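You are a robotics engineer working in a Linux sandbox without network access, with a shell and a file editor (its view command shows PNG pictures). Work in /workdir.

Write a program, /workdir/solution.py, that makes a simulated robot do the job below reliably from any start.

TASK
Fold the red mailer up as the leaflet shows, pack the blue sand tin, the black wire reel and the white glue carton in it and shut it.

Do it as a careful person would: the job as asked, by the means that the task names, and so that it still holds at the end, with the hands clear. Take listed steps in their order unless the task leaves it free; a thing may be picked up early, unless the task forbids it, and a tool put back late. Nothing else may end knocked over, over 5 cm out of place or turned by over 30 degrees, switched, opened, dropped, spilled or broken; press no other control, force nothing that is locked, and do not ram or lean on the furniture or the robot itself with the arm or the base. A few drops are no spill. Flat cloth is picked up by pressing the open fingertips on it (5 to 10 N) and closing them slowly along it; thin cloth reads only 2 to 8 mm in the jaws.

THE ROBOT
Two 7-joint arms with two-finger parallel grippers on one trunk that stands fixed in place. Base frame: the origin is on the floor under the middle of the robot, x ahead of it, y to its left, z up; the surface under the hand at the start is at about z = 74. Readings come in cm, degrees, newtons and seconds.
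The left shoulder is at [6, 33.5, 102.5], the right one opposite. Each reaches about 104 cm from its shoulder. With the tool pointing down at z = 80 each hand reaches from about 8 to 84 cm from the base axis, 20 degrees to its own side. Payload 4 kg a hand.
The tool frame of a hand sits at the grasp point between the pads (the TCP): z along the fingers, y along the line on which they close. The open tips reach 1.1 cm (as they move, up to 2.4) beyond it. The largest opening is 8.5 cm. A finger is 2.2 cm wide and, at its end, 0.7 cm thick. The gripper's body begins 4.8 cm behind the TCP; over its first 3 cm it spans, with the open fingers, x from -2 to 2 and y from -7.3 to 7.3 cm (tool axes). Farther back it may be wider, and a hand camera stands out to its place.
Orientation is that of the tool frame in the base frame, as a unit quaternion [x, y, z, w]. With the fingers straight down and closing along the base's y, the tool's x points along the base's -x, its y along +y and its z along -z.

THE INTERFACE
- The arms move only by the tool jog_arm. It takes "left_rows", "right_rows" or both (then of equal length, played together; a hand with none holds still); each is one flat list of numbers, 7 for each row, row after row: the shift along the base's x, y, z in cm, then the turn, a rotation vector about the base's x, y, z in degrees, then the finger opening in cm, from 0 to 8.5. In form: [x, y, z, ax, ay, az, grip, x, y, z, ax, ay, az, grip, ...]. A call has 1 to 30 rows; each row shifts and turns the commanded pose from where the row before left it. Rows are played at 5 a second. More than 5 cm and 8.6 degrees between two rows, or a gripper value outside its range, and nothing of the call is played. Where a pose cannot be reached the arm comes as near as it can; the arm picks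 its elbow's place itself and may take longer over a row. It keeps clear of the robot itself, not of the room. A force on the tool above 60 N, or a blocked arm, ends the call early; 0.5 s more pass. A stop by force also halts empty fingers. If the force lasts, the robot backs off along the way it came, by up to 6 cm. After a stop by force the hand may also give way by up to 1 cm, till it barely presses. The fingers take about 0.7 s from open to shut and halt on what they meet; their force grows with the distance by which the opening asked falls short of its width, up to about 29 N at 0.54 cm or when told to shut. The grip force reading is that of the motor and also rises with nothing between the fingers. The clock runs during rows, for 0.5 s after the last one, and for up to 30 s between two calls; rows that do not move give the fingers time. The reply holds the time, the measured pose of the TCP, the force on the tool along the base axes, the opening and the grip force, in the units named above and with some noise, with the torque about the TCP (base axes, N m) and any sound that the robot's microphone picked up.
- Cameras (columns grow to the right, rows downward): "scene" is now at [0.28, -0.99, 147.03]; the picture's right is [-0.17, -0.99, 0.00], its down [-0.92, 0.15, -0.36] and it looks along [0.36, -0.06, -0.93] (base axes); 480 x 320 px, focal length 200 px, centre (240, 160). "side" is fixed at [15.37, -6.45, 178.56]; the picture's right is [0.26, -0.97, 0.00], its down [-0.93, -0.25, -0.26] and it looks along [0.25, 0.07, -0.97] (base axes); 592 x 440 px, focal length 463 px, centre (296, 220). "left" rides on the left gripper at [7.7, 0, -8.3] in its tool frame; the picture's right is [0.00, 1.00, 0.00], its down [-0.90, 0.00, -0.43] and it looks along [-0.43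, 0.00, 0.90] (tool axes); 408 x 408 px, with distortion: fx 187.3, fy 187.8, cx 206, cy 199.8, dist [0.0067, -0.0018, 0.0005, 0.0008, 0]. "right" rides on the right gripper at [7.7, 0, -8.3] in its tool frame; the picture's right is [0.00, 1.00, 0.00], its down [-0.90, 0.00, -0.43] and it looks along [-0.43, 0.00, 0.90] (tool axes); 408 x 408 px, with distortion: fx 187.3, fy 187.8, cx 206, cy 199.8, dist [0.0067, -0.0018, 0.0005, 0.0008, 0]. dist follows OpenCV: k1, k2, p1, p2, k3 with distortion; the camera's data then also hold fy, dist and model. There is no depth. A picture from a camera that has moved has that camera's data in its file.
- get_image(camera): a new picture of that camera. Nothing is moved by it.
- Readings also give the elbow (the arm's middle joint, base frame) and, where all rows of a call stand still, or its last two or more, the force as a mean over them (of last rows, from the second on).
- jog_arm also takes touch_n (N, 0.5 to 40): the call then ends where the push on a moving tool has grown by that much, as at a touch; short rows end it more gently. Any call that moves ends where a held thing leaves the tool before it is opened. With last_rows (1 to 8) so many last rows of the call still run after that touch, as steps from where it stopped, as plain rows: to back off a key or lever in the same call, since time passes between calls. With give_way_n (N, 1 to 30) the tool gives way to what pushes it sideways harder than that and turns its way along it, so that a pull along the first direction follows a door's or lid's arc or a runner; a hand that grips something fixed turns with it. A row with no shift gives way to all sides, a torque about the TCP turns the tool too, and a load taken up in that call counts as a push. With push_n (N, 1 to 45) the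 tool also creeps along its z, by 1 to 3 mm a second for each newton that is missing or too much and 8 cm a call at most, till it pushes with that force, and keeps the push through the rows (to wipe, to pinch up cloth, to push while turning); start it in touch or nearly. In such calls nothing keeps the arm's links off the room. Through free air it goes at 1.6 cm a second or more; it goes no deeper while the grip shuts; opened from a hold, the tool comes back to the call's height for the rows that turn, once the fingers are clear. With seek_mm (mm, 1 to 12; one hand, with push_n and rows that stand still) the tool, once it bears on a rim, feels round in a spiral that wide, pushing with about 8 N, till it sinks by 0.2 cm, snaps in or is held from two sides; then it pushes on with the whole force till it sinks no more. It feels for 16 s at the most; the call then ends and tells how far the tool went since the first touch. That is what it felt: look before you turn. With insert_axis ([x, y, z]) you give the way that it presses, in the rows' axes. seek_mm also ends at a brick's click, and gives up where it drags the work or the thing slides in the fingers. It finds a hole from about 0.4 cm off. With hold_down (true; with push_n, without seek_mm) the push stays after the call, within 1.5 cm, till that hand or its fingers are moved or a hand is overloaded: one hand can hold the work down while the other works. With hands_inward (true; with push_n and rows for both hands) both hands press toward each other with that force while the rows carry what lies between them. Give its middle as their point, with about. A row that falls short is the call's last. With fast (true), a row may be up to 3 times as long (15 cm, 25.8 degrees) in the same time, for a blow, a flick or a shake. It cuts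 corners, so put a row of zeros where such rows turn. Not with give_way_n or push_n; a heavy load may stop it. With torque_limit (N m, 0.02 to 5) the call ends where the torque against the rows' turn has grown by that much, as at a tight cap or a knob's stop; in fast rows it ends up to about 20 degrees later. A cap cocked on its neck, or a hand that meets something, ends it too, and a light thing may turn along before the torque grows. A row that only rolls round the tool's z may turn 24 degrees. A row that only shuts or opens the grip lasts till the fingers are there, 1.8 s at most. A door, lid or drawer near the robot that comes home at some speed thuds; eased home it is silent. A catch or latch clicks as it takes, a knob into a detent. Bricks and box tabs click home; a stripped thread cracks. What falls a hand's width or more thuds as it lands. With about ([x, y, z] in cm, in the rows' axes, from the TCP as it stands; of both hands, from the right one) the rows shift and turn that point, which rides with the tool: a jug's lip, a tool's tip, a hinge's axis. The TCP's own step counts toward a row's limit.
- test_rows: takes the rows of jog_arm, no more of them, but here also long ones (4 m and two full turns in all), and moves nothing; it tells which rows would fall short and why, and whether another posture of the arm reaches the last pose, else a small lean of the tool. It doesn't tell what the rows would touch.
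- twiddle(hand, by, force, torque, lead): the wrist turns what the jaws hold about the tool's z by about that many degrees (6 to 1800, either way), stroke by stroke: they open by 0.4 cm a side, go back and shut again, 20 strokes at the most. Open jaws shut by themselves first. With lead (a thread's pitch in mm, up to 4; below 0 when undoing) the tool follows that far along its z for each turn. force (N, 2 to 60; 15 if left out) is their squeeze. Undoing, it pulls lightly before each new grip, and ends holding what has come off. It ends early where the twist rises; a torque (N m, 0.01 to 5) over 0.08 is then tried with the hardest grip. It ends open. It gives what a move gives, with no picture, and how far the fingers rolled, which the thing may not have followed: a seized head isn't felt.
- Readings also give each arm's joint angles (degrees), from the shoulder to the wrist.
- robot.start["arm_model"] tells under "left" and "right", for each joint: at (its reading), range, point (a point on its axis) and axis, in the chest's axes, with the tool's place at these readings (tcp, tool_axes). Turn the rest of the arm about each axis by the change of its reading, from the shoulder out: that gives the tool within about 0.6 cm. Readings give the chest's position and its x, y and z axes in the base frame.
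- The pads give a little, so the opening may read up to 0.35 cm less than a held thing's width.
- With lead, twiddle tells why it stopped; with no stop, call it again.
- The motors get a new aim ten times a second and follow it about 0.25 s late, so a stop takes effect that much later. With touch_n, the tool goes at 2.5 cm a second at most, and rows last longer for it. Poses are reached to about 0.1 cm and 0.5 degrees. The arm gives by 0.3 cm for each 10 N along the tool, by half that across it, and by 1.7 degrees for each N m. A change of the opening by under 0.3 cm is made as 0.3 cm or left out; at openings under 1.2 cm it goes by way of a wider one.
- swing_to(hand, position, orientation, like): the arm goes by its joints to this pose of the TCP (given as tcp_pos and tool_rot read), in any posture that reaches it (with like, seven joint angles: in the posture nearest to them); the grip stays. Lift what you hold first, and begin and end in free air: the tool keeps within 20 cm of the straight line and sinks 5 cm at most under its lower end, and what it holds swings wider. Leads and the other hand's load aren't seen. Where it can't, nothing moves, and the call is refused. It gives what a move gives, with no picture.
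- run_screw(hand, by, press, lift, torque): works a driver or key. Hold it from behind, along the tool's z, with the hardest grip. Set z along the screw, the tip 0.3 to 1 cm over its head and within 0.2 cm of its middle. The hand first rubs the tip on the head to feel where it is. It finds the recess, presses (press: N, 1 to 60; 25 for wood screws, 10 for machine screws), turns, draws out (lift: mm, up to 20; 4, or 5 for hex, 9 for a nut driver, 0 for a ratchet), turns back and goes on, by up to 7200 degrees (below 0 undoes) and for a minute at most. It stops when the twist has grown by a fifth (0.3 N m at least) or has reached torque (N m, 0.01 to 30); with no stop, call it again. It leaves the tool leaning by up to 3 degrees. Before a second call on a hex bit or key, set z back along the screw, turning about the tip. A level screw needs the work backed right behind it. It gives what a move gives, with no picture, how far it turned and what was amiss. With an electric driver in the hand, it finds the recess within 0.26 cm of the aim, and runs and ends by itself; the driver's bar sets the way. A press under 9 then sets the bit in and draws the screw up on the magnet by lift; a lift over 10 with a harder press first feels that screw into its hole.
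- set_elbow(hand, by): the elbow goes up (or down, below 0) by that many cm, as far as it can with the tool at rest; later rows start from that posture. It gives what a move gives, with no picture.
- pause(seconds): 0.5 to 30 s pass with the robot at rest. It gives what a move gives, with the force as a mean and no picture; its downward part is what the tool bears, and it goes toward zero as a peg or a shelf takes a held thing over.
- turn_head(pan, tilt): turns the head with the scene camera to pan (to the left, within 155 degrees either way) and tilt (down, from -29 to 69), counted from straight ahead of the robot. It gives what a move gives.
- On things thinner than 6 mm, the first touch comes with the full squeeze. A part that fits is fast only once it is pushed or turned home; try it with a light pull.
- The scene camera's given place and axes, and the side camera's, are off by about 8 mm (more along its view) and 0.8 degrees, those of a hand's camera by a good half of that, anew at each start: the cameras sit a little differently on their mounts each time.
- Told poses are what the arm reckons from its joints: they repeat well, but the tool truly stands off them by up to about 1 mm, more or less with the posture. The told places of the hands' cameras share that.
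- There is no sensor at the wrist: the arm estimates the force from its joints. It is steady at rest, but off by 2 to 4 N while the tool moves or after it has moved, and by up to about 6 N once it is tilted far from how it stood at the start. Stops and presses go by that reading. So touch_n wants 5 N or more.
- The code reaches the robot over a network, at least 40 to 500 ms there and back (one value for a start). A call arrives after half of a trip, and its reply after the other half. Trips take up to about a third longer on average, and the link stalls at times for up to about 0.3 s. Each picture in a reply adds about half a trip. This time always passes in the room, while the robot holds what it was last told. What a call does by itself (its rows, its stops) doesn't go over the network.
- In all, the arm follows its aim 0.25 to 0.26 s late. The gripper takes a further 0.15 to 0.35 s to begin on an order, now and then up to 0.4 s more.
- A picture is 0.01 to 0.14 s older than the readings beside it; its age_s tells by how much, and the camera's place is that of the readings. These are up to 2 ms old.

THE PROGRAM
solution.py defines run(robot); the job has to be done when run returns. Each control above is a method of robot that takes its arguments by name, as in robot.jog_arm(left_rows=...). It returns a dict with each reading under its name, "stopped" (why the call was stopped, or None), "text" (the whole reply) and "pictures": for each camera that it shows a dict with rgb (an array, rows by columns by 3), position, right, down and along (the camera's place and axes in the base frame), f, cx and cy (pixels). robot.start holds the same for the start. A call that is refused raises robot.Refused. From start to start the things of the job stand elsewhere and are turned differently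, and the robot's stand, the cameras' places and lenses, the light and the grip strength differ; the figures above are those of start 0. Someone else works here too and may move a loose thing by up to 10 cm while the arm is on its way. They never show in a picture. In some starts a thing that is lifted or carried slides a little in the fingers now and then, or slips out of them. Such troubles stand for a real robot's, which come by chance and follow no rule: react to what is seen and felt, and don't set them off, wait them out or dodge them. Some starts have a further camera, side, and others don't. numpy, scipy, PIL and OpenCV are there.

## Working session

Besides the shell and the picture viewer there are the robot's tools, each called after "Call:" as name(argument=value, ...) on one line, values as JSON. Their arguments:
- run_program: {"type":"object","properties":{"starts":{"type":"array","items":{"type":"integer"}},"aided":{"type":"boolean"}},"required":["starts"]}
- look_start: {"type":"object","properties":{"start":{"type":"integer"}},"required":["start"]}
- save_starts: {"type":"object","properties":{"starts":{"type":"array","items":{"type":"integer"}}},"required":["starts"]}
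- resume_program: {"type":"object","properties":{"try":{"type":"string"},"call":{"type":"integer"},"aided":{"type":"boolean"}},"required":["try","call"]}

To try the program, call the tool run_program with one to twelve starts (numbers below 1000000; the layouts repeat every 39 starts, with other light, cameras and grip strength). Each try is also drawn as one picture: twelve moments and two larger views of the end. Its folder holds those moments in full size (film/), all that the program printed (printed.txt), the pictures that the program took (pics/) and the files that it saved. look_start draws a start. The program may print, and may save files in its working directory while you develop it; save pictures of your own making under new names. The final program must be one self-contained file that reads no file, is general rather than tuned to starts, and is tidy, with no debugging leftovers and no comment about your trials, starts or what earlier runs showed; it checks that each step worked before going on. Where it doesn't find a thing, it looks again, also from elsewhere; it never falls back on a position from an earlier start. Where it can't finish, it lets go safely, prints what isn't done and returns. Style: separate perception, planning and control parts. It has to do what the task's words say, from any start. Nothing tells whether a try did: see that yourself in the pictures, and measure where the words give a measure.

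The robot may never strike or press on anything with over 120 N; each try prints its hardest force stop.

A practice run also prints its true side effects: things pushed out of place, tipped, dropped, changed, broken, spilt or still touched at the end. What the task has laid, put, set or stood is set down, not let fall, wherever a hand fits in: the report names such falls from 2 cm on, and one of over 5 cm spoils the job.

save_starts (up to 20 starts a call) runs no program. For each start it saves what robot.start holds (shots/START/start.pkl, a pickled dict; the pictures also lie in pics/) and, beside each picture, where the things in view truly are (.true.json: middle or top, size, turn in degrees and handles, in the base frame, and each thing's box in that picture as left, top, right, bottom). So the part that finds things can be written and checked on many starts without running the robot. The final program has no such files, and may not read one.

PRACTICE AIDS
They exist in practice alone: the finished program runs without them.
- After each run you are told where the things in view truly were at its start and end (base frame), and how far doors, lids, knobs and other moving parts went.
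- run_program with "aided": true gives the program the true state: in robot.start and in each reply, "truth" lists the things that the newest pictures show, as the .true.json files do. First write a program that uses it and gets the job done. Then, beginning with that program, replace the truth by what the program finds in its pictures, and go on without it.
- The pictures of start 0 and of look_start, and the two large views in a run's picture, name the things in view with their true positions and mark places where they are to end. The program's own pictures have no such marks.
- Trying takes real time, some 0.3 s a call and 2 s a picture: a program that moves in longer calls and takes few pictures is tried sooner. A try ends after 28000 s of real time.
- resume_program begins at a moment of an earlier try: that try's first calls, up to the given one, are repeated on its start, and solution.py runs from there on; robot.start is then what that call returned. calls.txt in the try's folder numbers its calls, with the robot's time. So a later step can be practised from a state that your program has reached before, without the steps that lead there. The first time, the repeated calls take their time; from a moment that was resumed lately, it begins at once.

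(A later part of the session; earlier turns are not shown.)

```bash
cd /workdir; cat src/a_head.py; cat src/c_plan.py
```

```text
"""Folds the red mailer up, packs the tin, the reel and the carton in it, and shuts it.

The parts: the things (shapes and frames), perception (pictures to places and fold angles),
planning (places to paths), control (paths to rows), and the job (steps, checks and repeats).
Lengths are in cm, angles in degrees, forces in N.
"""
import re
from collections import namedtuple
from contextlib import suppress
from functools import partial

import cv2
import numpy as np
from scipy.spatial.transform import Rotation

# ======================================================================================
# The things
# ======================================================================================

X, Y, Z = np.eye(3)
HANDS = {'left': 1, 'right': -1}
OTHER = {'left': 'right', 'right': 'left'}
TABLE = 74.0

# The mailer's die-cut, in its own frame: origin under the middle of the base, x toward the lid.
CARD = 0.28
SKIN = CARD / 2
DEPTH, WIDTH = 5.65, 9.33           # half sizes of the base
END_WALL, SIDE_WALL, WALL_TOP, INNER_WALL = 5.8, 5.8, 0.67, 5.55
EAR_CREASE, WING_CREASE = 9.0, 8.21
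LID, TUCK = 10.96, 5.08
RIM = SKIN + END_WALL               # height of the lid's crease when the walls stand
FLAP_REACH = 22.3                   # of the flat side flaps, from the middle of the base
LID_REACH = 28.6                    # of the flat lid with its tuck flap

Panel = namedtuple('Panel', 'parent outline hinge axis')
Item = namedtuple('Item', 'length width height round')
GOODS = {'blue sand tin': Item(5.0, 5.0, 3.1, True),
         'black wire reel': Item(4.8, 4.8, 2.6, True),
         'white glue carton': Item(6.6, 3.2, 2.6, False)}
BOARD = 1.0                         # thickness of the board that the goods come on


class Trouble(Exception):
    """A step didn't go as planned."""


class Touched(Trouble):
    """A hand that was feeling its way met something."""


class Slipped(Trouble):
    """What the fingers should hold isn't in them."""


def cos_sin(angle):
    return np.cos(np.radians(angle)), np.sin(np.radians(angle))


def turn_about(axis, angle=1.0):
    """The rotation matrix for a turn about an axis, or for a rotation vector."""
    return cv2.Rodrigues(np.radians(angle) * np.asarray(axis, float))[0]


def turn_between(start, goal):
    """The rotation vector that takes one orientation to another."""
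    return Rotation.from_matrix(goal @ start.T).as_rotvec(degrees=True)


def wrapped(angle):
    return (angle + 180) % 360 - 180


def die_cut():
    """The panels of the blank, parents first. A positive angle folds a panel up, or rocks the base back."""
    def strip(x0, x1, y0, y1):
        return np.array([(x0, y0), (x1, y0), (x1, y1), (x0, y1)])

    lid = DEPTH + END_WALL
    tuck = lid + LID
    top = WIDTH + SIDE_WALL
    inner = top + WALL_TOP
    ear = np.array([(5.98, 9.0), (11.27, 9.0), (11.27, 11.8), (9.7, 14.15), (5.98, 14.15)])
    wing = np.array([(11.8, 8.21), (12.4, 9.7), (13.7, 11.3), (15.2, 12.4), (16.8, 13.1), (20.1, 13.1),
                     (21.75, 8.21)])
    half_tuck = np.array([(0, 7.65), (3.6, 7.65), (4.65, 7.2), (TUCK, 6.1)]) + (tuck, 0)
    inner_wall = np.array([(-5.3, 0), (5.3, 0), (5.05, INNER_WALL), (-5.05, INNER_WALL)]) + (0, inner)
    panels = {
        'base': Panel('table', strip(-DEPTH, DEPTH, -WIDTH, WIDTH), DEPTH * X, Y),
        'front wall': Panel('base', strip(-lid, -DEPTH, -EAR_CREASE, EAR_CREASE), -DEPTH * X, Y),
        'back wall': Panel('base', strip(DEPTH, lid, -EAR_CREASE, EAR_CREASE), DEPTH * X, -Y),
        'lid': Panel('back wall', strip(lid, tuck, -WING_CREASE, WING_CREASE), lid * X, -Y),
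        'tuck flap': Panel('lid', np.vstack([half_tuck, half_tuck[::-1] * (1, -1)]), tuck * X, -Y)}
    for side, sign in HANDS.items():
        for name, parent, outline, crease in (
                ('front ear', 'front wall', ear * (-1, 1), EAR_CREASE),
                ('back ear', 'back wall', ear, EAR_CREASE),
                ('lid wing', 'lid', wing, WING_CREASE),
                ('outer wall', 'base', strip(-DEPTH, DEPTH, WIDTH, top), WIDTH),
                ('wall top', f'{side} outer wall', strip(-5.3, 5.3, top, inner), top),
                ('inner wall', f'{side} wall top', inner_wall, inner)):
            panels[f'{side} {name}'] = Panel(parent, outline * (1, sign), crease * sign * Y, sign * X)
    return panels


PANELS = die_cut()
FOLDS = list(PANELS)


def place_panels(mailer):
    """The axes and origins of all panels, for a mailer given by x, y, heading and fold angles."""
    placed = {'table': (turn_about(Z, mailer['heading']), np.array([mailer['x'], mailer['y'], TABLE + SKIN]))}
    for name, panel in PANELS.items():
        axes, origin = placed[panel.parent]
        folded = axes @ turn_about(panel.axis, mailer[name])
        placed[name] = folded, origin + (axes - folded) @ panel.hinge
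    return [np.array(part) for part in zip(*(placed[name] for name in PANELS))]



# ======================================================================================
# Planning
# ======================================================================================

FINGER_SIDE, FINGER_BACK = 1.1, 0.6     # from the middle of the shut tips to their faces
WRIST = 31.0                            # behind the TCP
SHOULDERS = {hand: np.array([6.0, 33.5 * sign, 102.5]) for hand, sign in HANDS.items()}
EASY_REACH = 28.0, 70.0                 # from shoulder to wrist
UPPER_ARM, FOREARM = 42.0, 31.4
LOW_GRIP, HIGH_GRIP = 2.3, 3.5          # on the front wall of the empty and of the packed mailer
CLEAR = 8.0                             # the height at which the goods pass over the walls

Pose = namedtuple('Pose', 'hand place axes grip')
Berth = namedtuple('Berth', 'x y tilt lean')
BERTHS = {'blue sand tin': Berth(2.3, -3.9, 8, 12),
          'black wire reel': Berth(2.3, 2.7, -2, 12),
          'white glue carton': Berth(-2.7, 0.0, 0, -5)}


class Move:
    """Paths that the hands follow together, waypoint by waypoint, in rows of at most step cm and turn degrees.

    It ends with a wait of so many seconds. With touch, meeting that force is a trouble; with laden, losing
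    what the fingers hold is one. With press, the hand goes no further than where it bears that force.
    """

    def __init__(self, *paths, step=4.0, turn=8.0, wait=0.0, touch=None, laden=False, press=None):
        self.paths = [[path] if isinstance(path, Pose) else path for path in paths]
        self.step, self.turn, self.wait = step, turn, wait
        self.touch, self.laden, self.press = touch, laden, press


def tool_axes(turn, lean):
    """Fingers down, the camera turned away from +x, and the wrist leant toward +x and +y."""
    return turn_about(X, -lean[1]) @ turn_about(Y, lean[0]) @ turn_about(Z, turn) @ turn_about(X, 180)


def tip_reach(grip):
    """How far the fingertips stand beyond the TCP at this opening."""
    return np.sqrt(5.75 ** 2 - (grip / 2 - 0.57) ** 2) - 3.32


def leading_corner(axes, way):
    """From the middle of the shut tips to their corner that leads when they move this way."""
    return axes[:, :2] @ (np.clip(6 * (way @ axes[:, :2]), -1, 1) * (FINGER_SIDE, FINGER_BACK))


class Frame:
    """Makes a hand's poses from places of its fingertips in the mailer's frame.

    Unless told otherwise, the frame is mirrored so that +y is the side of the mailer next to that hand.
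    """

    def __init__(self, mailer, hand, mirror=None):
        self.hand = hand
        self.mirror = mirror or HANDS[hand] * (1 if abs(wrapped(mailer['heading'])) < 90 else -1)
        self.origin = np.array([mailer['x'], mailer['y'], TABLE])
        self.axes = turn_about(Z, mailer['heading'])

    def __call__(self, tip, turn=0, lean=(0, 0), grip=0.0, lead=None, pitch=0):
        """With lead, tip is the place of the corner that leads that way; pitch turns the tool about y."""
        axes = turn_about(Y, pitch) @ tool_axes(turn, lean)
        tip = np.asarray(tip, float) - (0 if lead is None else leading_corner(axes, lead))
        flip = np.diag([1, self.mirror, 1])
        axes = self.axes @ flip @ axes @ flip
        return Pose(self.hand, self.origin + self.axes @ flip @ tip - tip_reach(grip) * axes[:, 2], axes, grip)


def reach_margin(poses):
    """By how much the worst of these poses lies within easy reach, the upper arm short of upright."""
    wrists = np.array([pose.place - WRIST * pose.axes[:, 2] - SHOULDERS[pose.hand] for pose in poses])
    spans, from_above = np.linalg.norm([wrists, wrists - UPPER_ARM * Z], axis=2)
    return min(spans.min() - EASY_REACH[0], EASY_REACH[1] - spans.max(), from_above.min() - FOREARM - 8)


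def easier(plan):
    """Of the plans for the two hands, the one that the arms reach better."""
    return max((list(plan(hand)) for hand in HANDS), key=lambda moves: reach_margin(poses_of(moves)))


def lookout(spot, hand, turn=0, outward=35, distance=30.0):
    """A pose from which the hand's camera sees a spot, leant ahead or back as far as the arm needs it."""
    at = Frame({**spot, 'heading': 0}, hand)
    poses = [at(4 * Z - distance * tool_axes(turn, (ahead, outward))[:, 2], turn, (ahead, outward))
             for ahead in sorted(range(-35, 21, 5), key=abs)]
    return max(poses, key=lambda pose: min(reach_margin([pose]), 0))


def poses_of(moves):
    return [pose for move in moves for path in move.paths for pose in path]


def work_place(room, heading):
    """Where on the table the arms reach the mailer well, and its flaps have room."""
    behind = LID_REACH + 2 if heading == 0 else WIDTH
    ahead = WIDTH + 1 if heading == 270 else DEPTH + 1
    return {'x': max(min(49.0, room.far - behind), room.near + ahead),
            'y': max(room.right + FLAP_REACH + 2.5, 12.0), 'heading': heading}


def within_reach(place, y_limit, poses):
    """The place, moved toward y_limit as far as the arms need it to reach the poses that go with it."""
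    places = [{**place, 'y': y} for y in np.linspace(place['y'], y_limit, 7)]
    return max(places, key=lambda place: min(reach_margin(poses(place)), 0))


def packing_place(room):
    return within_reach(work_place(room, 180), room.right + 16,
                        lambda place: [pose for name in GOODS for pose in way_in(place, name, 0)])


def shutting_place(room):
    return within_reach(work_place(room, 270), 24, lambda place: poses_of(shut_lid(place)))


# ---------------------------------------------------------------- front and back wall

def on_base(at, x, z):
    """The pose that holds the base down, in line with the push on the front wall. Depth gives force."""
    return at((x, 2.5, z), lean=(10, 40), lead=-Z)


def lift_front_wall(mailer, hand, squeeze):
    """Holds the base down, and lifts the front wall by friction on its edge until the crease gives."""
    at, aid = Frame(mailer, hand), Frame(mailer, OTHER[hand])

    def on_edge(angle, depth, lean, height=SKIN - 0.02):
        (c, s), (u, v) = cos_sin(angle), cos_sin(lean)
        x = -DEPTH - (END_WALL - depth) * c - FINGER_SIDE * u + height * v
        z = SKIN + (END_WALL - depth * (angle > 20)) * s - FINGER_SIDE * v - height * u
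        return at((x, -2.5, z), lean=(-lean, 0))

    yield Move([at((-13.3, -2.5, z)) for z in (10, 0.8)], [on_base(aid, 2, z) for z in (10, 0.8)])
    yield Move(at((-13.1, -2.5, 0.1)), on_base(aid, 1.4, -1.8), step=0.6)
    yield Move([on_edge(0, 0, 0), on_edge(0, squeeze, 1.5 * squeeze)],
               [on_base(aid, 1.4, -1.8), on_base(aid, 1.4 - 0.3 * squeeze, -1.8)], step=0.4)
    yield Move([on_edge(angle, depth, lean) for angle, depth, lean in (
        (2, squeeze, 7), (4, squeeze, 12), (6, squeeze, 16), (9, squeeze, 18), (13, squeeze, 18), (18, squeeze, 18),
        (25, 1.5, 14), (32, 1.2, 10), (40, 1.0, 5), (50, 0.9, 0), (58, 0.8, 0))], wait=1)
    yield Move([at((-13, -2.5, 4.7)), at((-13, -2.5, 5)), at((-12, 5, 14))],
               [on_base(aid, 1.4, z) for z in (-1.8, 0.8, 10)])


def fold_front_wall(mailer, hand):
    """Presses the front wall so far over the base that it springs back to upright."""
    at, aid = Frame(mailer, hand), Frame(mailer, OTHER[hand])

    def on_edge(angle, depth=0.8, drop=1.3):
        c, s = cos_sin(angle)
        return at((-DEPTH - (END_WALL - depth) * c - FINGER_SIDE, 5, END_WALL * s - drop))

    def on_face(angle, depth=0.2):
        c, s = cos_sin(angle)
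        push = np.array([s, 0, c])
        return at((-DEPTH - 4.7 * c, 5, SKIN + 4.7 * s) + (depth - SKIN) * push, lead=push)

    yield Move([at((-13.6, 5, z)) for z in (10, 0.8)], [on_base(aid, 2, z) for z in (10, 0.8)])
    yield Move(at((-13.4, 5, 0.2)), on_base(aid, 1.4, -1.8), step=0.6)
    yield Move([on_edge(12, 0.7, 1.05), *map(on_edge, range(22, 93, 10)), *map(on_face, range(100, 151, 10))])
    yield Move([on_face(160), on_face(165, 1.3)], step=0.4, press=30, wait=6)
    yield Move([*map(on_face, range(150, 89, -10)), at((-9.5, 5, 4.7)), at((-9.5, 7, 13))])
    yield Move([on_base(aid, 1.4, 0.8), on_base(aid, 2, 12)])


def front_wall_middle(mailer):
    """Where open fingers come down to have the front wall between them, however it leans."""
    return -DEPTH - 0.7 * END_WALL * cos_sin(mailer['front wall'])[0]


def crease_back_wall(mailer, hand):
    """Holds the back wall down, and swings the base up by the front wall until the crease gives."""
    at, aid = Frame(mailer, hand), Frame(mailer, OTHER[hand])

    def on_back_wall(y, z):
        return aid((9.8, y, z), lean=(0, 35), lead=-Z)

    def swung(angle):
        (c, s), (u, v) = cos_sin(angle), cos_sin(angle / 4)
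        return at((DEPTH - 2 * DEPTH * c + 2.06 * v, 3, SKIN + 2 * DEPTH * s + 2.06 * u), -90, (angle / 4, 0))

    yield Move(at((front_wall_middle(mailer), 3, 12), -90, grip=5), on_back_wall(12, 14))
    yield Move(at((front_wall_middle(mailer), 3, 3.5), -90, grip=5), touch=15)
    yield Move(swung(0), on_back_wall(9, 6), wait=0.8)
    yield Move([on_back_wall(5, z) for z in (4, 0.8, -0.9)])
    yield Move([swung(angle) for angle in range(10, 71, 10)], wait=3, laden=True)
    yield Move([on_back_wall(5, 1), on_back_wall(18, 8), on_back_wall(22, 16)], laden=True)
    yield Move([swung(angle) for angle in range(60, -1, -10)], laden=True)
    yield Move(at((-DEPTH, 3, 3.5), -90, grip=4), wait=0.4)
    yield Move(at((-DEPTH, 5, 13), -90, grip=4))


def behind_lid(at, angle, radius=12.2, y=11.2, lean=55, turn=-80, depth=0.0):
    """The pose that pushes the lid and back wall, raised by this angle, from behind; at first by a wing."""
    c, s = cos_sin(angle)
    push, lean = np.array([-s, 0, c]), (-8 * (lean > 25), lean)
    depth -= SKIN + leading_corner(tool_axes(turn, lean), push) @ push
    return at((DEPTH + radius * c, y, SKIN + radius * s) + depth * push, turn, lean)


def raise_back_wall(mailer, hand):
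    """Holds the base down, and sweeps the lid up from below a wing."""
    at, aid = Frame(mailer, hand), Frame(mailer, OTHER[hand])

    def beside_wall(z):
        return aid((-2, 7.5, z), 90, (-5, 33), lead=-Z)

    yield Move([at((0, 22, 16), -90, (-8, 30)), at((17, 20, 8), -90, (-8, 55)), at((17.5, 17, 1.8), -90, (-8, 55))],
< truncated lines 328-344 >
..., y=21), behind_lid(at, 35)],
               [on_flap(z) for z in (12, 1.2, -1.4)])
    yield Move(way, step=2.5)
    yield Move([behind_lid(at, 158, 4.2, 4, 15, 0), behind_lid(at, 165, 4.2, 4, 15, 0, 1.4)], step=0.4, press=30, wait=8)
    yield Move([*way[:2:-1], at((13, 20, 14), -60, (-8, 45))], step=2.5)
    yield Move(at((2, 24, 20), -40, (0, 30)), on_flap(12))


def carry(mailer, hand, goal, room, height):
    """Takes the mailer by its front wall to a goal; it turns where its flaps are clear of other things."""
    start, end = (np.array([place[key] for key in PLACE], float) for place in (mailer, goal))
    end[2] = start[2] + wrapped(end[2] - start[2] - 45) + 45
    x, y = max(start[0], min(end[0], room.far - FLAP_REACH - 2)), max(start[1], end[1])
    stations = np.array([start, (start[0], y, start[2]), (x, y, start[2]), (x, y, end[2]), end])
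    if abs(end[2] - start[2]) < 45:
        stations = stations[[0, 1, 4]]
    turn = min((-90, 90), key=lambda turn: abs(wrapped((start[2] + end[2]) / 2 + turn + 30 * HANDS[hand])))

    def held(place, lift=0.0, grip=0.0, x=-DEPTH):
        return Frame(dict(zip(PLACE, place)), hand, 1)((x, 0, height + lift), turn, grip=grip)

    sign = HANDS[OTHER[hand]]
    aside = {'x': end[0], 'y': sign * max(sign * start[1] + 5, sign * end[1] + 11)}
    wall = front_wall_middle(mailer)
    yield Move([held(start, 11, 4.5, -7), held(start, 5, 4.5, wall)], lookout(aside, OTHER[hand], outward=25))
    yield Move(held(start, 1.2, 4.5, wall), touch=15)
    yield Move(held(start, -0.1), wait=0.8)
    yield Move([held(place) for a, b in zip(stations, stations[1:])
                for place in np.linspace(a, b, 2 + int(abs(b[2] - a[2]) / 5))[1:]], step=2, turn=5, laden=True)
    yield Move(held(end, 1.0, 3.5), wait=0.6)
    yield Move([held(end, 5, 3.5), held(end, 11, 3.5, -7)])


# ---------------------------------------------------------------- ears and side walls

def on_front_wall(at, height, lift=0.0, grip=0.0, roll=0, x=-DEPTH):
    """The pose that holds the front wall while the other hand works; open, it comes and goes along itself."""
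    return at((x - max(lift - 11, 0) * 0.3, 2 + 0.3 * lift * (grip > 0), height + lift), 90, (0, 18 + roll), grip)


def take_hold(mailer, hand, height):
    at, wall = Frame(mailer, hand), front_wall_middle(mailer)
    yield Move([on_front_wall(at, height, lift, 4.5, x=wall) for lift in (22, 11, 5)])
    yield Move(on_front_wall(at, height, 1.2, 4.5, x=wall), touch=15)
    yield Move(on_front_wall(at, height), wait=0.8)


def let_go(mailer, hand, height):
    at = Frame(mailer, hand)
    yield Move(on_front_wall(at, height, 1.2, 3.5), wait=0.4)
    yield Move([on_front_wall(at, height, lift, 3.5) for lift in (11, 22)])


def fold_ears(mailer, hand):
    """Sweeps both ears of one side so far in that they spring back to the side wall's line."""
    at = Frame(mailer, hand)
    for end, lean in ((1, (-20, 28)), (-1, (0, 28))):
        def on_ear(angle):
            c, s = cos_sin(angle)
            push = np.array([-end * c, -s, 0])
            touch = (end * (DEPTH - 4.3 * s), EAR_CREASE + 4.3 * c, 1.5) - SKIN * push
            return at(touch - leading_corner(tool_axes(90, lean), push) * (1, 1, 0), 90, lean)

        yield Move([at(tip, 90, lean) for tip in ((0, 20, 11), (end * 11.5, 18, 8), (end * 11.5, 13.4, 1.5))], step=3)
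        yield Move([on_ear(angle) for angle in np.linspace(0, 154, 16)], step=1.5, wait=5)
        yield Move([*map(on_ear, range(140, 59, -10)), at((0, 16, 4), 90, lean), at((0, 19, 10), 90, lean)], step=2)
    yield Move(at((-2, 22, 17), 150, (0, 25)))


def right_back_wall(at):
    """Nudges the back wall upright by a wing; while it leans out, its ears stand in the way of the side walls."""
    def behind_wing(x, y):
        return at((x, y, 12.5), 150, (0, 55), lead=-X)

    yield Move([behind_wing(10, 20), behind_wing(10, 11.5)], step=3)
    yield Move(behind_wing(4.4, 11.5), step=1, wait=1)
    yield Move([behind_wing(7, 11.5), behind_wing(7, 19)], step=2)


def roll_side_wall(mailer, hand):
    """Scoops a side flap up, which the holding hand raises a little, rolls it over the ears and pinches it shut."""
    at, held = Frame(mailer, hand), Frame(mailer, OTHER[hand])

    def middle(y, z, lean=0.0, grip=0.0, x=-0.5):
        return at((x, y, z), 180, (0, lean), grip)

    def corner(y, z, lean, x):
        u, v = cos_sin(lean)
        return middle(y + FINGER_BACK * u, z - FINGER_BACK * v, lean, 0, x)

    def under_flap(angle):
        c, s = cos_sin(angle)
        radius = np.interp(angle, (65, 87), (10.9, 7.9))
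        return corner(WIDTH + radius * c + SKIN * s, SKIN + radius * s - SKIN * c,
                      np.interp(angle, (15, 33), (36, 45)), np.interp(angle, (40, 80), (-3.5, -1.5)))

    def past_wall_top(angle, radius=1.4, lean=45):
        c, s = cos_sin(91 + angle)
        radius += WALL_TOP
        return corner(WIDTH - 0.1 + radius * c + SKIN * s, RIM + radius * s - SKIN * c, lean, -1.5)

    def astride(angle, grip=None, radius=3.4):
        """The inner finger bears on the inner wall, which points this way; the outer one backs the outer wall."""
        c, s = cos_sin(angle)
        lean = min(20, (270 - angle) * 0.35)
        across = np.array(cos_sin(-lean))
        touch = (WIDTH, RIM) + WALL_TOP * np.array(cos_sin(min(angle, 182))) + radius * np.array([c, s])
        touch += SKIN * np.array([s, -c]) + FINGER_BACK * across * (angle < 180 - lean)
        grip = (WIDTH + 0.17 - touch[0]) / across[0] if grip is None else grip
        return middle(*(touch + grip / 2 * across), lean, grip)

    def pinch(y, z, lean=0):
        return middle(y, z, lean, 1.0)._replace(grip=0.0)

    yield from right_back_wall(at)
    yield Move(middle(24, 12, 30, 0, -3.5))
    yield Move(corner(22.5, 2.2, 36, -3.5), on_front_wall(held, LOW_GRIP, 2.5, roll=4), step=2)
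    yield Move(corner(20.3, 2.2, 36, -3.5), step=1.5)
    yield Move(on_front_wall(held, LOW_GRIP), step=0.7)
    yield Move([under_flap(angle) for angle in (17, 25, 33, 41, 49, 57, 65, 72, 78, 83, 87, 90)], step=1.5)
    yield Move([past_wall_top(angle) for angle in range(10, 61, 10)], step=0.3, wait=0.6)
    yield Move([past_wall_top(60, 2.3, 35), astride(148, 0)], step=0.5)
    yield Move([astride(148, 0.6 * i) for i in range(1, 8)], wait=0.4)
    yield Move([*(astride(angle, 4.3) for angle in (160, 170, 180)), *map(astride, (190, 200, 210))], step=0.35, turn=3)
    yield Move([astride(angle, radius=np.interp(angle, (210, 250), (3.4, 4.9))) for angle in range(215, 251, 5)],
               step=0.25, turn=3)
    yield Move(middle(8.6, 1.15, 0, 1.8)._replace(grip=0.0), step=0.3, wait=0.8)
    yield Move([pinch(8.8, 1.3, 4), pinch(9, 1.3), pinch(9, 1.15)], step=0.3, turn=2, wait=0.4)
    yield Move(middle(9, 1.4, 0, 3.2), wait=0.6)
    yield Move(middle(9, 8, 0, 3.2))
    yield from seat_side_wall(mailer, hand, 0.0)


def seat_side_wall(mailer, hand, x):
    """Presses on the top of a rolled side wall, so that its tabs click into their slots."""
    at = Frame(mailer, hand)
    yield Move([at((x, 8.55, z), 180) for z in (10, 7)], step=2.5)
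    yield Move(at((x, 8.55, 5.1), 180), step=0.3, wait=0.6)
    yield Move([at((x, 8.55, 10), 180), at((-2, 20, 18), 170, (0, 20))])


# ---------------------------------------------------------------- the goods

def item_pose(name, bottom, axes, grip):
    """The pose that holds an item with these axes at this place, leant as its berth needs it."""
    lean = BERTHS[name].lean
    tool = axes @ tool_axes(0, (lean, 0))
    tip = bottom + axes @ (-0.75 * np.tan(np.radians(lean)), 0, 1.1)
    return Pose('right', tip - tip_reach(GOODS[name].length) * tool[:, 2], tool, grip)


def berth_place(mailer, name, x=None, y=None):
    """The middle of an item's berth, or of another place in the mailer's frame."""
    berth, at = BERTHS[name], Frame(mailer, 'right')
    return at.origin + at.axes @ (berth.x if x is None else x, berth.y if y is None else y, CARD)


def berth_pose(mailer, name, lift, grip, x=None, y=None):
    """The pose that holds an item over its berth, tilted so that the hand clears the side wall."""
    tilt = BERTHS[name].tilt
    lift += GOODS[name].length / 2 * abs(cos_sin(tilt)[1])
    axes = turn_about(Z, mailer['heading'] + 180) @ turn_about(X, tilt)
    return item_pose(name, berth_place(mailer, name, x, y) + lift * Z, axes, grip)


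def grasp_pose(name, found, turn, lift):
    return item_pose(name, found.place + lift * Z, turn_about(Z, turn), min(GOODS[name].length + 1.8, 8.5))


def grasp_turn(name, found, neighbours):
    """The hand's turn for taking an item: within reach, clear of its neighbours, and not far from straight."""
    def merit(turn):
        pose = grasp_pose(name, found, turn, 4)
        tips = [found.place + sign * (pose.grip / 2 + 0.4) * pose.axes[:, 1] for sign in (-1, 1)]
        gaps = [np.linalg.norm((tip - place)[:2]) for tip in tips for place in neighbours]
        margin = reach_margin([pose, *hover_poses(name, found, turn)])
        return min([5.0] + gaps) + min(margin, 0) - abs(turn - 20) / 150

    turns = range(-90, 151, 10) if GOODS[name].round else found.heading + np.array([-90, 90, 270])
    return max((turn for turn in turns if -95 <= turn <= 150), key=merit)


def search_spots(mailer, room):
    """Places to look for the goods from: beside the mailer first, then all round it."""
    x, y = room.near + 18, room.right - 10
    return [{'x': x + dx, 'y': y + dy} for dx, dy in ((0, 0), (8, -6), (-8, -6))] + [
        {'x': mailer['x'] + 8, 'y': mailer['y'] - 5}]


def raised(pose, lift):
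    return pose._replace(place=pose.place + lift * Z)


def hover_poses(name, found, turn):
    """Two poses over an item, so far apart that their pictures tell how high it stands."""
    pose = grasp_pose(name, found, turn, 11)
    return [pose._replace(place=pose.place + shift * pose.axes[:, 1]) for shift in (-5, 5)]


def pick_up(name, found, turn):
    shut = grasp_pose(name, found, turn, 0)._replace(grip=GOODS[name].length - 0.5)
    yield Move(grasp_pose(name, found, turn, 3.5))
    yield Move(grasp_pose(name, found, turn, 0), step=0.6, touch=12)
    yield Move(shut, wait=0.8)
    yield Move(raised(shut, TABLE + CLEAR - found.place[2]), step=2, laden=True)


def way_in(mailer, name, grip):
    """The way of an item in over the side wall, well away from the lid, to above its berth."""
    return [berth_pose(mailer, name, CLEAR, grip, -2.7, 21), berth_pose(mailer, name, CLEAR, grip, -2.7),
            berth_pose(mailer, name, CLEAR, grip)]


def lower(pose):
    """Lowers a held item to where it is to stand, ever more slowly, feeling for what lies below."""
    yield Move([raised(pose, lift) for lift in (4, 3.4, 2.8, 2.2, *np.linspace(1.8, 0, 7))], step=1, touch=10, laden=True)


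def release(mailer, name, pose):
    free = pose._replace(grip=GOODS[name].length + 0.6)
    yield Move(free, wait=0.6)
    yield Move([raised(free, 4), *way_in(mailer, name, free.grip)[::-1]], step=3)


# ---------------------------------------------------------------- the lid

def fold_tuck_flap(mailer, hand):
    """Grips the tuck flap from the side and bends it; the spring that is left will hold the lid shut."""
    at = Frame(mailer, hand)

    def on_flap(angle, y=6.0, grip=0.0):
        c, s = cos_sin(angle)
        return at((DEPTH - 3.2 * s, y, RIM + LID + 3.2 * c), 90, (0, 82), grip, pitch=-angle)

    yield Move([at((3, 22, 22), 120, (0, 45), 5), on_flap(0, 14, 5)])
    yield Move(on_flap(0, 6, 5), step=2)
    yield Move(on_flap(0), wait=0.8)
    yield Move([on_flap(angle) for angle in np.linspace(8, 112, 14)], turn=6)
    yield Move([on_flap(angle) for angle in np.linspace(104, 60, 7)])
    yield Move(on_flap(60, grip=2.5), wait=0.6)
    yield Move([on_flap(60, 16, 2.5), at((6, 21, 20), 100, (0, 55))])


def fold_wing(mailer, hand):
    """Sweeps a wing in and pinches it against the lid, so that it springs back to square."""
    at = Frame(mailer, hand)
    u, v = cos_sin(70)

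    def on_wing(angle, out=0.0):
        c, s = cos_sin(angle)
        x = DEPTH - 3.6 * s + SKIN * c + FINGER_BACK * np.clip((100 - angle) / 20, 0, 1)
        grip = min(4.3, DEPTH + 0.2 - x) if angle > 100 else 4.3
        y = WING_CREASE + 3.6 * c + SKIN * s + out
        return at((x + grip / 2, y + FINGER_SIDE * u, 10.3 - FINGER_SIDE * v), 90, (0, 70), grip)

    yield Move([at((7, 22, 17), 120, (0, 50)), on_wing(-25, 8), on_wing(-25)], step=3)
    yield Move([on_wing(angle) for angle in range(-10, 101, 10)], step=0.7)
    yield Move([on_wing(angle) for angle in np.linspace(107, 158, 8)], step=0.3, wait=4)
    yield Move([*map(on_wing, (148, 138, 128, 118, 108, 100, 80)), on_wing(70, 4)], step=0.7)
    yield Move([on_wing(70, 9), at((0, 23, 18), 140, (0, 40))])


def shut_lid(mailer):
    """One finger on the lid and one on the tuck flap steer both in, while the other hand backs the mailer."""
    at, aid = Frame(mailer, 'left', 1), Frame(mailer, 'right', 1)

    def astride(gape, bend, on_lid, on_flap, slack=0.0, lift=0.0, spread=0.0):
        """The lid gapes and its flap is bent by these angles; the fingers touch them so far from their crease."""
        lid, flap = (np.array([-c, s]) for c, s in (cos_sin(gape), cos_sin(gape - bend)))
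        crease = (DEPTH, RIM) + LID * lid
        upper = crease - on_lid * lid + SKIN * np.array([lid[1], -lid[0]])
        lower = crease + on_flap * flap + SKIN * np.array([flap[1], -flap[0]])
        across = (upper - lower) / np.linalg.norm(upper - lower)
        upper, lower = upper + slack * across, lower - spread * across
        x, z = (upper + lower) / 2
        lean = -np.degrees(np.arctan2(across[1], across[0]))
        return at((x, 0, z + lift), 90, (lean, 0), np.linalg.norm(upper - lower))

    def backing(x, z, lean=55):
        return aid((x, 0, z), 90, (lean, 0), lead=-X)

    stages = np.array([(90, 55, 0.3, 3.9, 1.0, 1.5), (87, 65, 0.8, 3.9, 1.0, 0), (85, 85, 1.5, 3.9, 1.0, 0),
                       (85, 104, 2.5, 3.9, 0.3, 0), (70, 108, 2.8, 3.8, 0, 0), (50, 116, 3.2, 3.6, 0, 0),
                       (33, 124, 3.6, 3.2, 0, 0), (22, 120, 3.6, 2.7, 0, 0), (14, 110, 3.3, 1.9, 0, 0)])
    yield Move([backing(20, 16, 30), backing(12, 5), backing(DEPTH + SKIN, 3)], step=3)
    yield Move([astride(*stages[0, :5], 7), astride(*stages[0])], step=3)
    yield Move([astride(*stage) for a, b in zip(stages, stages[1:]) for stage in np.linspace(a, b, 7)[1:]],
               step=0.8, turn=4, wait=0.4)
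    yield Move([astride(*stages[-1], 0.4 * i) for i in range(1, 9)], wait=0.4)
    yield Move([astride(gape, 96 + gape, 3.3, 1.2 + 0.05 * gape, spread=3.2) for gape in (11, 8, 5, 2, 0, -2, -4)],
               step=0.5, wait=4)
    yield Move([astride(-4, 92, 3.3, 1.0, lift=lift, spread=3.2) for lift in (1, 8)],
               [backing(8, 3.5), backing(20, 16, 30)], step=2)
```

```bash
cd /workdir; grep -n "def raise_back_wall" src/c_plan.py; sed -n 205,232p src/c_plan.py; cat src/d_control.py
```

```text
201:def raise_back_wall(mailer, hand):
    def beside_wall(z):
        return aid((-2, 7.5, z), 90, (-5, 33), lead=-Z)

    yield Move([at((0, 22, 16), -90, (-8, 30)), at((17, 20, 8), -90, (-8, 55)), at((17.5, 17, 1.8), -90, (-8, 55))],
               [aid((-2, 16, 16), 90, (0, 30)), *map(beside_wall, (10, 0.8, -1.3))])
    yield Move([at((17.5, 10.8, 1.8), -90, (-8, 55)), *(behind_lid(at, angle) for angle in range(20, 109, 8))], wait=2)
    yield Move([*(behind_lid(at, angle) for angle in range(100, 39, -10)), behind_lid(at, 40, y=20)])
    yield Move([behind_lid(at, 45, y=22), at((2, 24, 20), -60, (0, 35))], [beside_wall(3), beside_wall(12)])


def fold_back_wall(mailer, hand):
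    """Holds a side flap down, slides down behind the lid, and presses the back wall over the base."""
    at, aid = Frame(mailer, hand), Frame(mailer, OTHER[hand])

    def on_flap(z):
        return aid((-2.5, 14.6, z), 90, (0, 35), 3.6, lead=-Z)

    way = [*(behind_lid(at, angle, turn=np.interp(angle, (70, 120), (-80, 0))) for angle in range(40, 126, 10)),
           behind_lid(at, 128, 8.3, 7.6, 42, 0), behind_lid(at, 132, 5.8, 5.5, 30, 0),
           *(behind_lid(at, angle, 4.3, 4, 15, 0) for angle in (135, 142, 150))]
    yield Move([at((2, 24, 20), -60, (0, 35)), behind_lid(at, 35, y=21), behind_lid(at, 35)],
               [on_flap(z) for z in (12, 1.2, -1.4)])
    yield Move(way, step=2.5)
    yield Move([behind_lid(at, 158, 4.2, 4, 15, 0), behind_lid(at, 165, 4.2, 4, 15, 0, 1.4)], step=0.4, press=30, wait=8)
    yield Move([*way[:2:-1], at((13, 20, 14), -60, (-8, 45))], step=2.5)
    yield Move(at((2, 24, 20), -40, (0, 30)), on_flap(12))



# ======================================================================================
# Control
# ======================================================================================

ROWS_PER_CALL, ROWS_PER_SECOND = 30, 5
ELBOW_UP = np.array([40.0, 25, 0, 90, 0, 65, 0])        # joint angles from which postures are sought
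ELBOW_LIMITS = np.array([-39.0, 112.0])                 # the lowest y and z that an elbow should take


class ArmModel:
    """The kinematics of one arm, from the joint axes that the robot tells."""

    def __init__(self, start, hand):
        model, chest = start['arm_model'][hand], np.array(start['chest axes'], float)
        self.zero, self.ranges = np.array(model['at'], float), np.array(model['range'], float)
        self.points = model['point'] @ chest + start['chest position']
        self.joint_axes = model['axis'] @ chest
        self.joint_axes /= np.linalg.norm(self.joint_axes, axis=1, keepdims=True)
        self.tcp = model['tcp'] @ chest + start['chest position']
        self.tool = Rotation.from_matrix((model['tool_axes'] @ chest).T).as_matrix()

    def forward(self, joints):
        """The tool's place and axes at these joint angles, and each joint's place and axis."""
        turn, shift, points, axes = np.eye(3), np.zeros(3), [], []
        for point, axis, angle in zip(self.points, self.joint_axes, joints - self.zero):
            points.append(turn @ point + shift)
            axes.append(turn @ axis)
            turn = turn @ turn_about(axis, angle)
            shift = points[-1] - turn @ point
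        return turn @ self.tcp + shift, turn @ self.tool, np.array(points), np.array(axes)

    def solve(self, joints, pose, steps, elbow_pull=np.zeros(3)):
        """The joint angles that reach a pose with the least motion, the elbow drawn along elbow_pull."""
        for _ in range(steps):
            place, tool, points, axes = self.forward(joints)
            miss = np.concatenate([(pose.place - place) / 30, np.radians(turn_between(tool, pose.axes))])
            slopes = np.vstack([np.cross(axes, place - points).T / 30, axes.T])
            inverse = slopes.T @ np.linalg.inv(slopes @ slopes.T + 1e-4 * np.eye(6))
            pull = np.cross(axes, points[3] - points) @ elbow_pull * (np.arange(7) < 3)
            change = inverse @ miss + 0.01 * (pull - inverse @ slopes @ pull)
            joints = joints + np.degrees(change) * 0.3 / max(np.abs(change).max(), 0.3)
        return joints

    def ease(self, joints):
        """How far a posture is from being cramped: a joint near its end, or the elbow low or far out."""
        to_ends = np.minimum(joints - self.ranges[:, 0], self.ranges[:, 1] - joints)[[0, 2, 4, 5, 6]]
        return min(to_ends.min() - 10, 2 * (self.forward(joints)[2][3, 1:] - ELBOW_LIMITS).min())

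    def easy_rows(self, joints, poses):
        """How many of these poses the arm follows before its posture gets cramped."""
        before = self.ease(joints)
        for count, pose in enumerate(poses):
            joints = self.solve(joints, pose, 3)
            now = self.ease(joints)
            if now < min(0, before - 0.3):
                return count
            before = now
        return len(poses)


def pose_between(start, goal, share):
    axes = turn_about(turn_between(start.axes, goal.axes), share) @ start.axes
    return goal._replace(place=start.place + share * (goal.place - start.place), axes=axes)


def row_between(start, goal):
    return np.concatenate([goal.place - start.place, turn_between(start.axes, goal.axes), [goal.grip]])


def gap_between(first, second):
    return sum(np.linalg.norm(first[hand].place - second[hand].place) for hand in HANDS)


def fill_in(start, waypoints, move):
    """The poses of both hands, row by row, through the waypoints."""
    track = []
    for goal in waypoints:
        rows = np.array([row_between(start[hand], goal[hand]) for hand in HANDS])
        length = max(np.linalg.norm(rows[:, :3], axis=1).max() / move.step,
                     np.linalg.norm(rows[:, 3:6], axis=1).max() / move.turn)
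        count = max(int(np.ceil(length - 0.03)), 1)
        track += [{hand: pose_between(start[hand], goal[hand], (i + 1) / count) for hand in HANDS} for i in range(count)]
        start = goal
    return track


class Arms:
    """Plays moves on the robot, and keeps track of what the hands were told since they were last parked."""

    def __init__(self, robot):
        self.robot, self.readings, self.clicks = robot, robot.start, 0
        self.models = {hand: ArmModel(robot.start, hand) for hand in HANDS}
        self.aims = {hand: self.pose(hand) for hand in HANDS}
        self.trail = [self.aims]

    def call(self, control, **arguments):
        try:
            reply = getattr(self.robot, control)(**arguments)
        except self.robot.Refused as refusal:
            raise Trouble(f'the robot refused: {refusal}') from refusal
        self.readings = {**self.readings, **reply}
        self.clicks += sum(line.count('click') for line in reply['text'].splitlines() if line.startswith('heard'))
        return reply

    def view(self, camera):
        return View(camera, self.call('get_image', camera=camera)['pictures'][camera])

    def opening(self, hand):
        return float(np.clip(self.readings[f'{hand}_gripper_width'], 0, 8.5))

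    def joints(self, hand):
        return np.array(self.readings[f'{hand}_joint angles'], float)

    def pose(self, hand):
        axes = Rotation.from_quat(self.readings[f'{hand}_tool_rot']).as_matrix()
        grip = self.opening(hand)
        return Pose(hand, np.array(self.readings[f'{hand}_tcp_pos'], float), axes, grip * (grip > 1.2))

    def park(self, *poses):
        """Goes to poses in free air, where the aims are set right by the readings, and a twisted arm is unwound."""
        self.play([Move(*poses)])
        for pose in poses:
            if np.abs(self.joints(pose.hand)[[0, 2, 4]]).max() > 120:
                self.swing(pose)
            self.aims = {**self.aims, pose.hand: self.pose(pose.hand)._replace(grip=pose.grip)}
        self.trail = [self.aims]

    def swing(self, pose):
        """Goes through free air to a pose, in a posture with the elbow up and the wrist far from its ends."""
        model = self.models[pose.hand]
        postures = [wrapped(model.solve(ELBOW_UP, pose, 200, Z + outward * HANDS[pose.hand] * Y))
                    for outward in (0.3, 0.15, 0, -0.15)]
        joints = max(postures, key=lambda joints: min(model.ease(joints), 0))
        reply = self.call('swing_to', hand=pose.hand, position=pose.place.tolist(),
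                          orientation=Rotation.from_matrix(pose.axes).as_quat().tolist(), like=joints.tolist())
        self.aims = {**self.aims, pose.hand: self.pose(pose.hand)}
        if reply['stopped']:
            raise Trouble(reply['stopped'])

    def play(self, moves):
        for move in moves:
            waypoints = [{**self.aims, **{path[0].hand: path[min(i, len(path) - 1)] for path in move.paths}}
                         for i in range(max(map(len, move.paths)))]
            (self.press if move.press else self.follow)(waypoints, move)

    def follow(self, waypoints, move):
        waypoints = waypoints + waypoints[-1:] * round(move.wait * ROWS_PER_SECOND)
        while waypoints:
            track = fill_in(self.aims, waypoints, move)
            waypoints = track[self.jog(self.uncramped(track[:ROWS_PER_CALL]), move):]

    def press(self, waypoints, move):
        """Goes on row by row for as long as the force stays under the move's limit."""
        for row in fill_in(self.aims, waypoints, move):
            if np.linalg.norm(self.readings[f'{move.paths[0][0].hand}_contact_force']) < move.press:
                self.jog([row], move)
        self.call('pause', seconds=move.wait)

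    def uncramped(self, track):
        """The first part of a track that the arms follow at ease; an elbow is raised if that part is too short."""
        def easy_rows():
            return min((self.models[hand].easy_rows(self.joints(hand), [row[hand] for row in track]), hand)
                       for hand in HANDS)

        count, hand = easy_rows()
        if count < min(3, len(track)):
            self.call('set_elbow', hand=hand, by=20.0)
            count = max(easy_rows()[0], 4)
        return track if count >= len(track) else track[:count - 1]

    def jog(self, track, move):
        """Plays a track in one call, and tells how many of its rows are done."""
        rows = {hand: np.array([row_between(a[hand], b[hand]) for a, b in zip([self.aims] + track, track)])
                for hand in HANDS}
        busy = {path[0].hand for path in move.paths} | {hand for hand in HANDS if np.abs(rows[hand][:, :6]).max() > 1e-3}
        arguments = {f'{hand}_rows': rows[hand].round(5).ravel().tolist() for hand in busy}
        reply = self.call('jog_arm', **arguments, **({'touch_n': move.touch} if move.touch else {}))
        stop = reply['stopped']
        row = re.search(r'row (\d+)', stop or '')
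        done = int(row[1]) if row else len(track)
        self.trail += track[:done]
        if not stop and 'out of reach' not in reply['text']:
            self.aims = track[-1]
            return done
        self.aims = {hand: self.pose(hand)._replace(grip=track[done - 1][hand].grip) for hand in HANDS}
        if not stop:
            if gap_between(self.aims, track[-1]) > 2.5:
                raise Trouble('a hand fell short')
            return done
        if 'as much as was asked' in stop:
            raise Touched('a hand met something')
        if 'held thing left' not in stop:
            raise Trouble(stop)
        if move.laden:
            raise Slipped('the fingers lost their hold')
        return done

    def retrace(self):
        """Goes back the way that the hands came, from the row nearest to where they stand."""
        way = self.trail[::-1]
        while len(way) > 1 and gap_between(self.aims, way[1]) <= gap_between(self.aims, way[0]):
            way.pop(0)
        self.play([Move(*([row[hand] for row in way] for hand in HANDS))])

    def back_off(self):
        """Opens the fingers a little, and draws both hands back along themselves and then up."""
        paths = []
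        for hand in HANDS:
            pose = self.pose(hand)
            low = pose.place[2] < TABLE + 24
            pose = pose._replace(grip=min(self.opening(hand) + 1.3, 8.5))
            back = pose.place - 7 * low * pose.axes[:, 2]
            paths.append([pose] * 4 + [pose._replace(place=back),
                                       pose._replace(place=np.append(back[:2], max(back[2], TABLE + 27)))])
        self.play([Move(*paths, step=2)])

    def recover(self, trouble):
        """Gets the hands clear: back along their way if they can, else straight up."""
        ways = [self.back_off] if isinstance(trouble, Slipped) else [self.retrace, self.back_off]
        for way in ways:
            with suppress(Trouble):
                return way()
```

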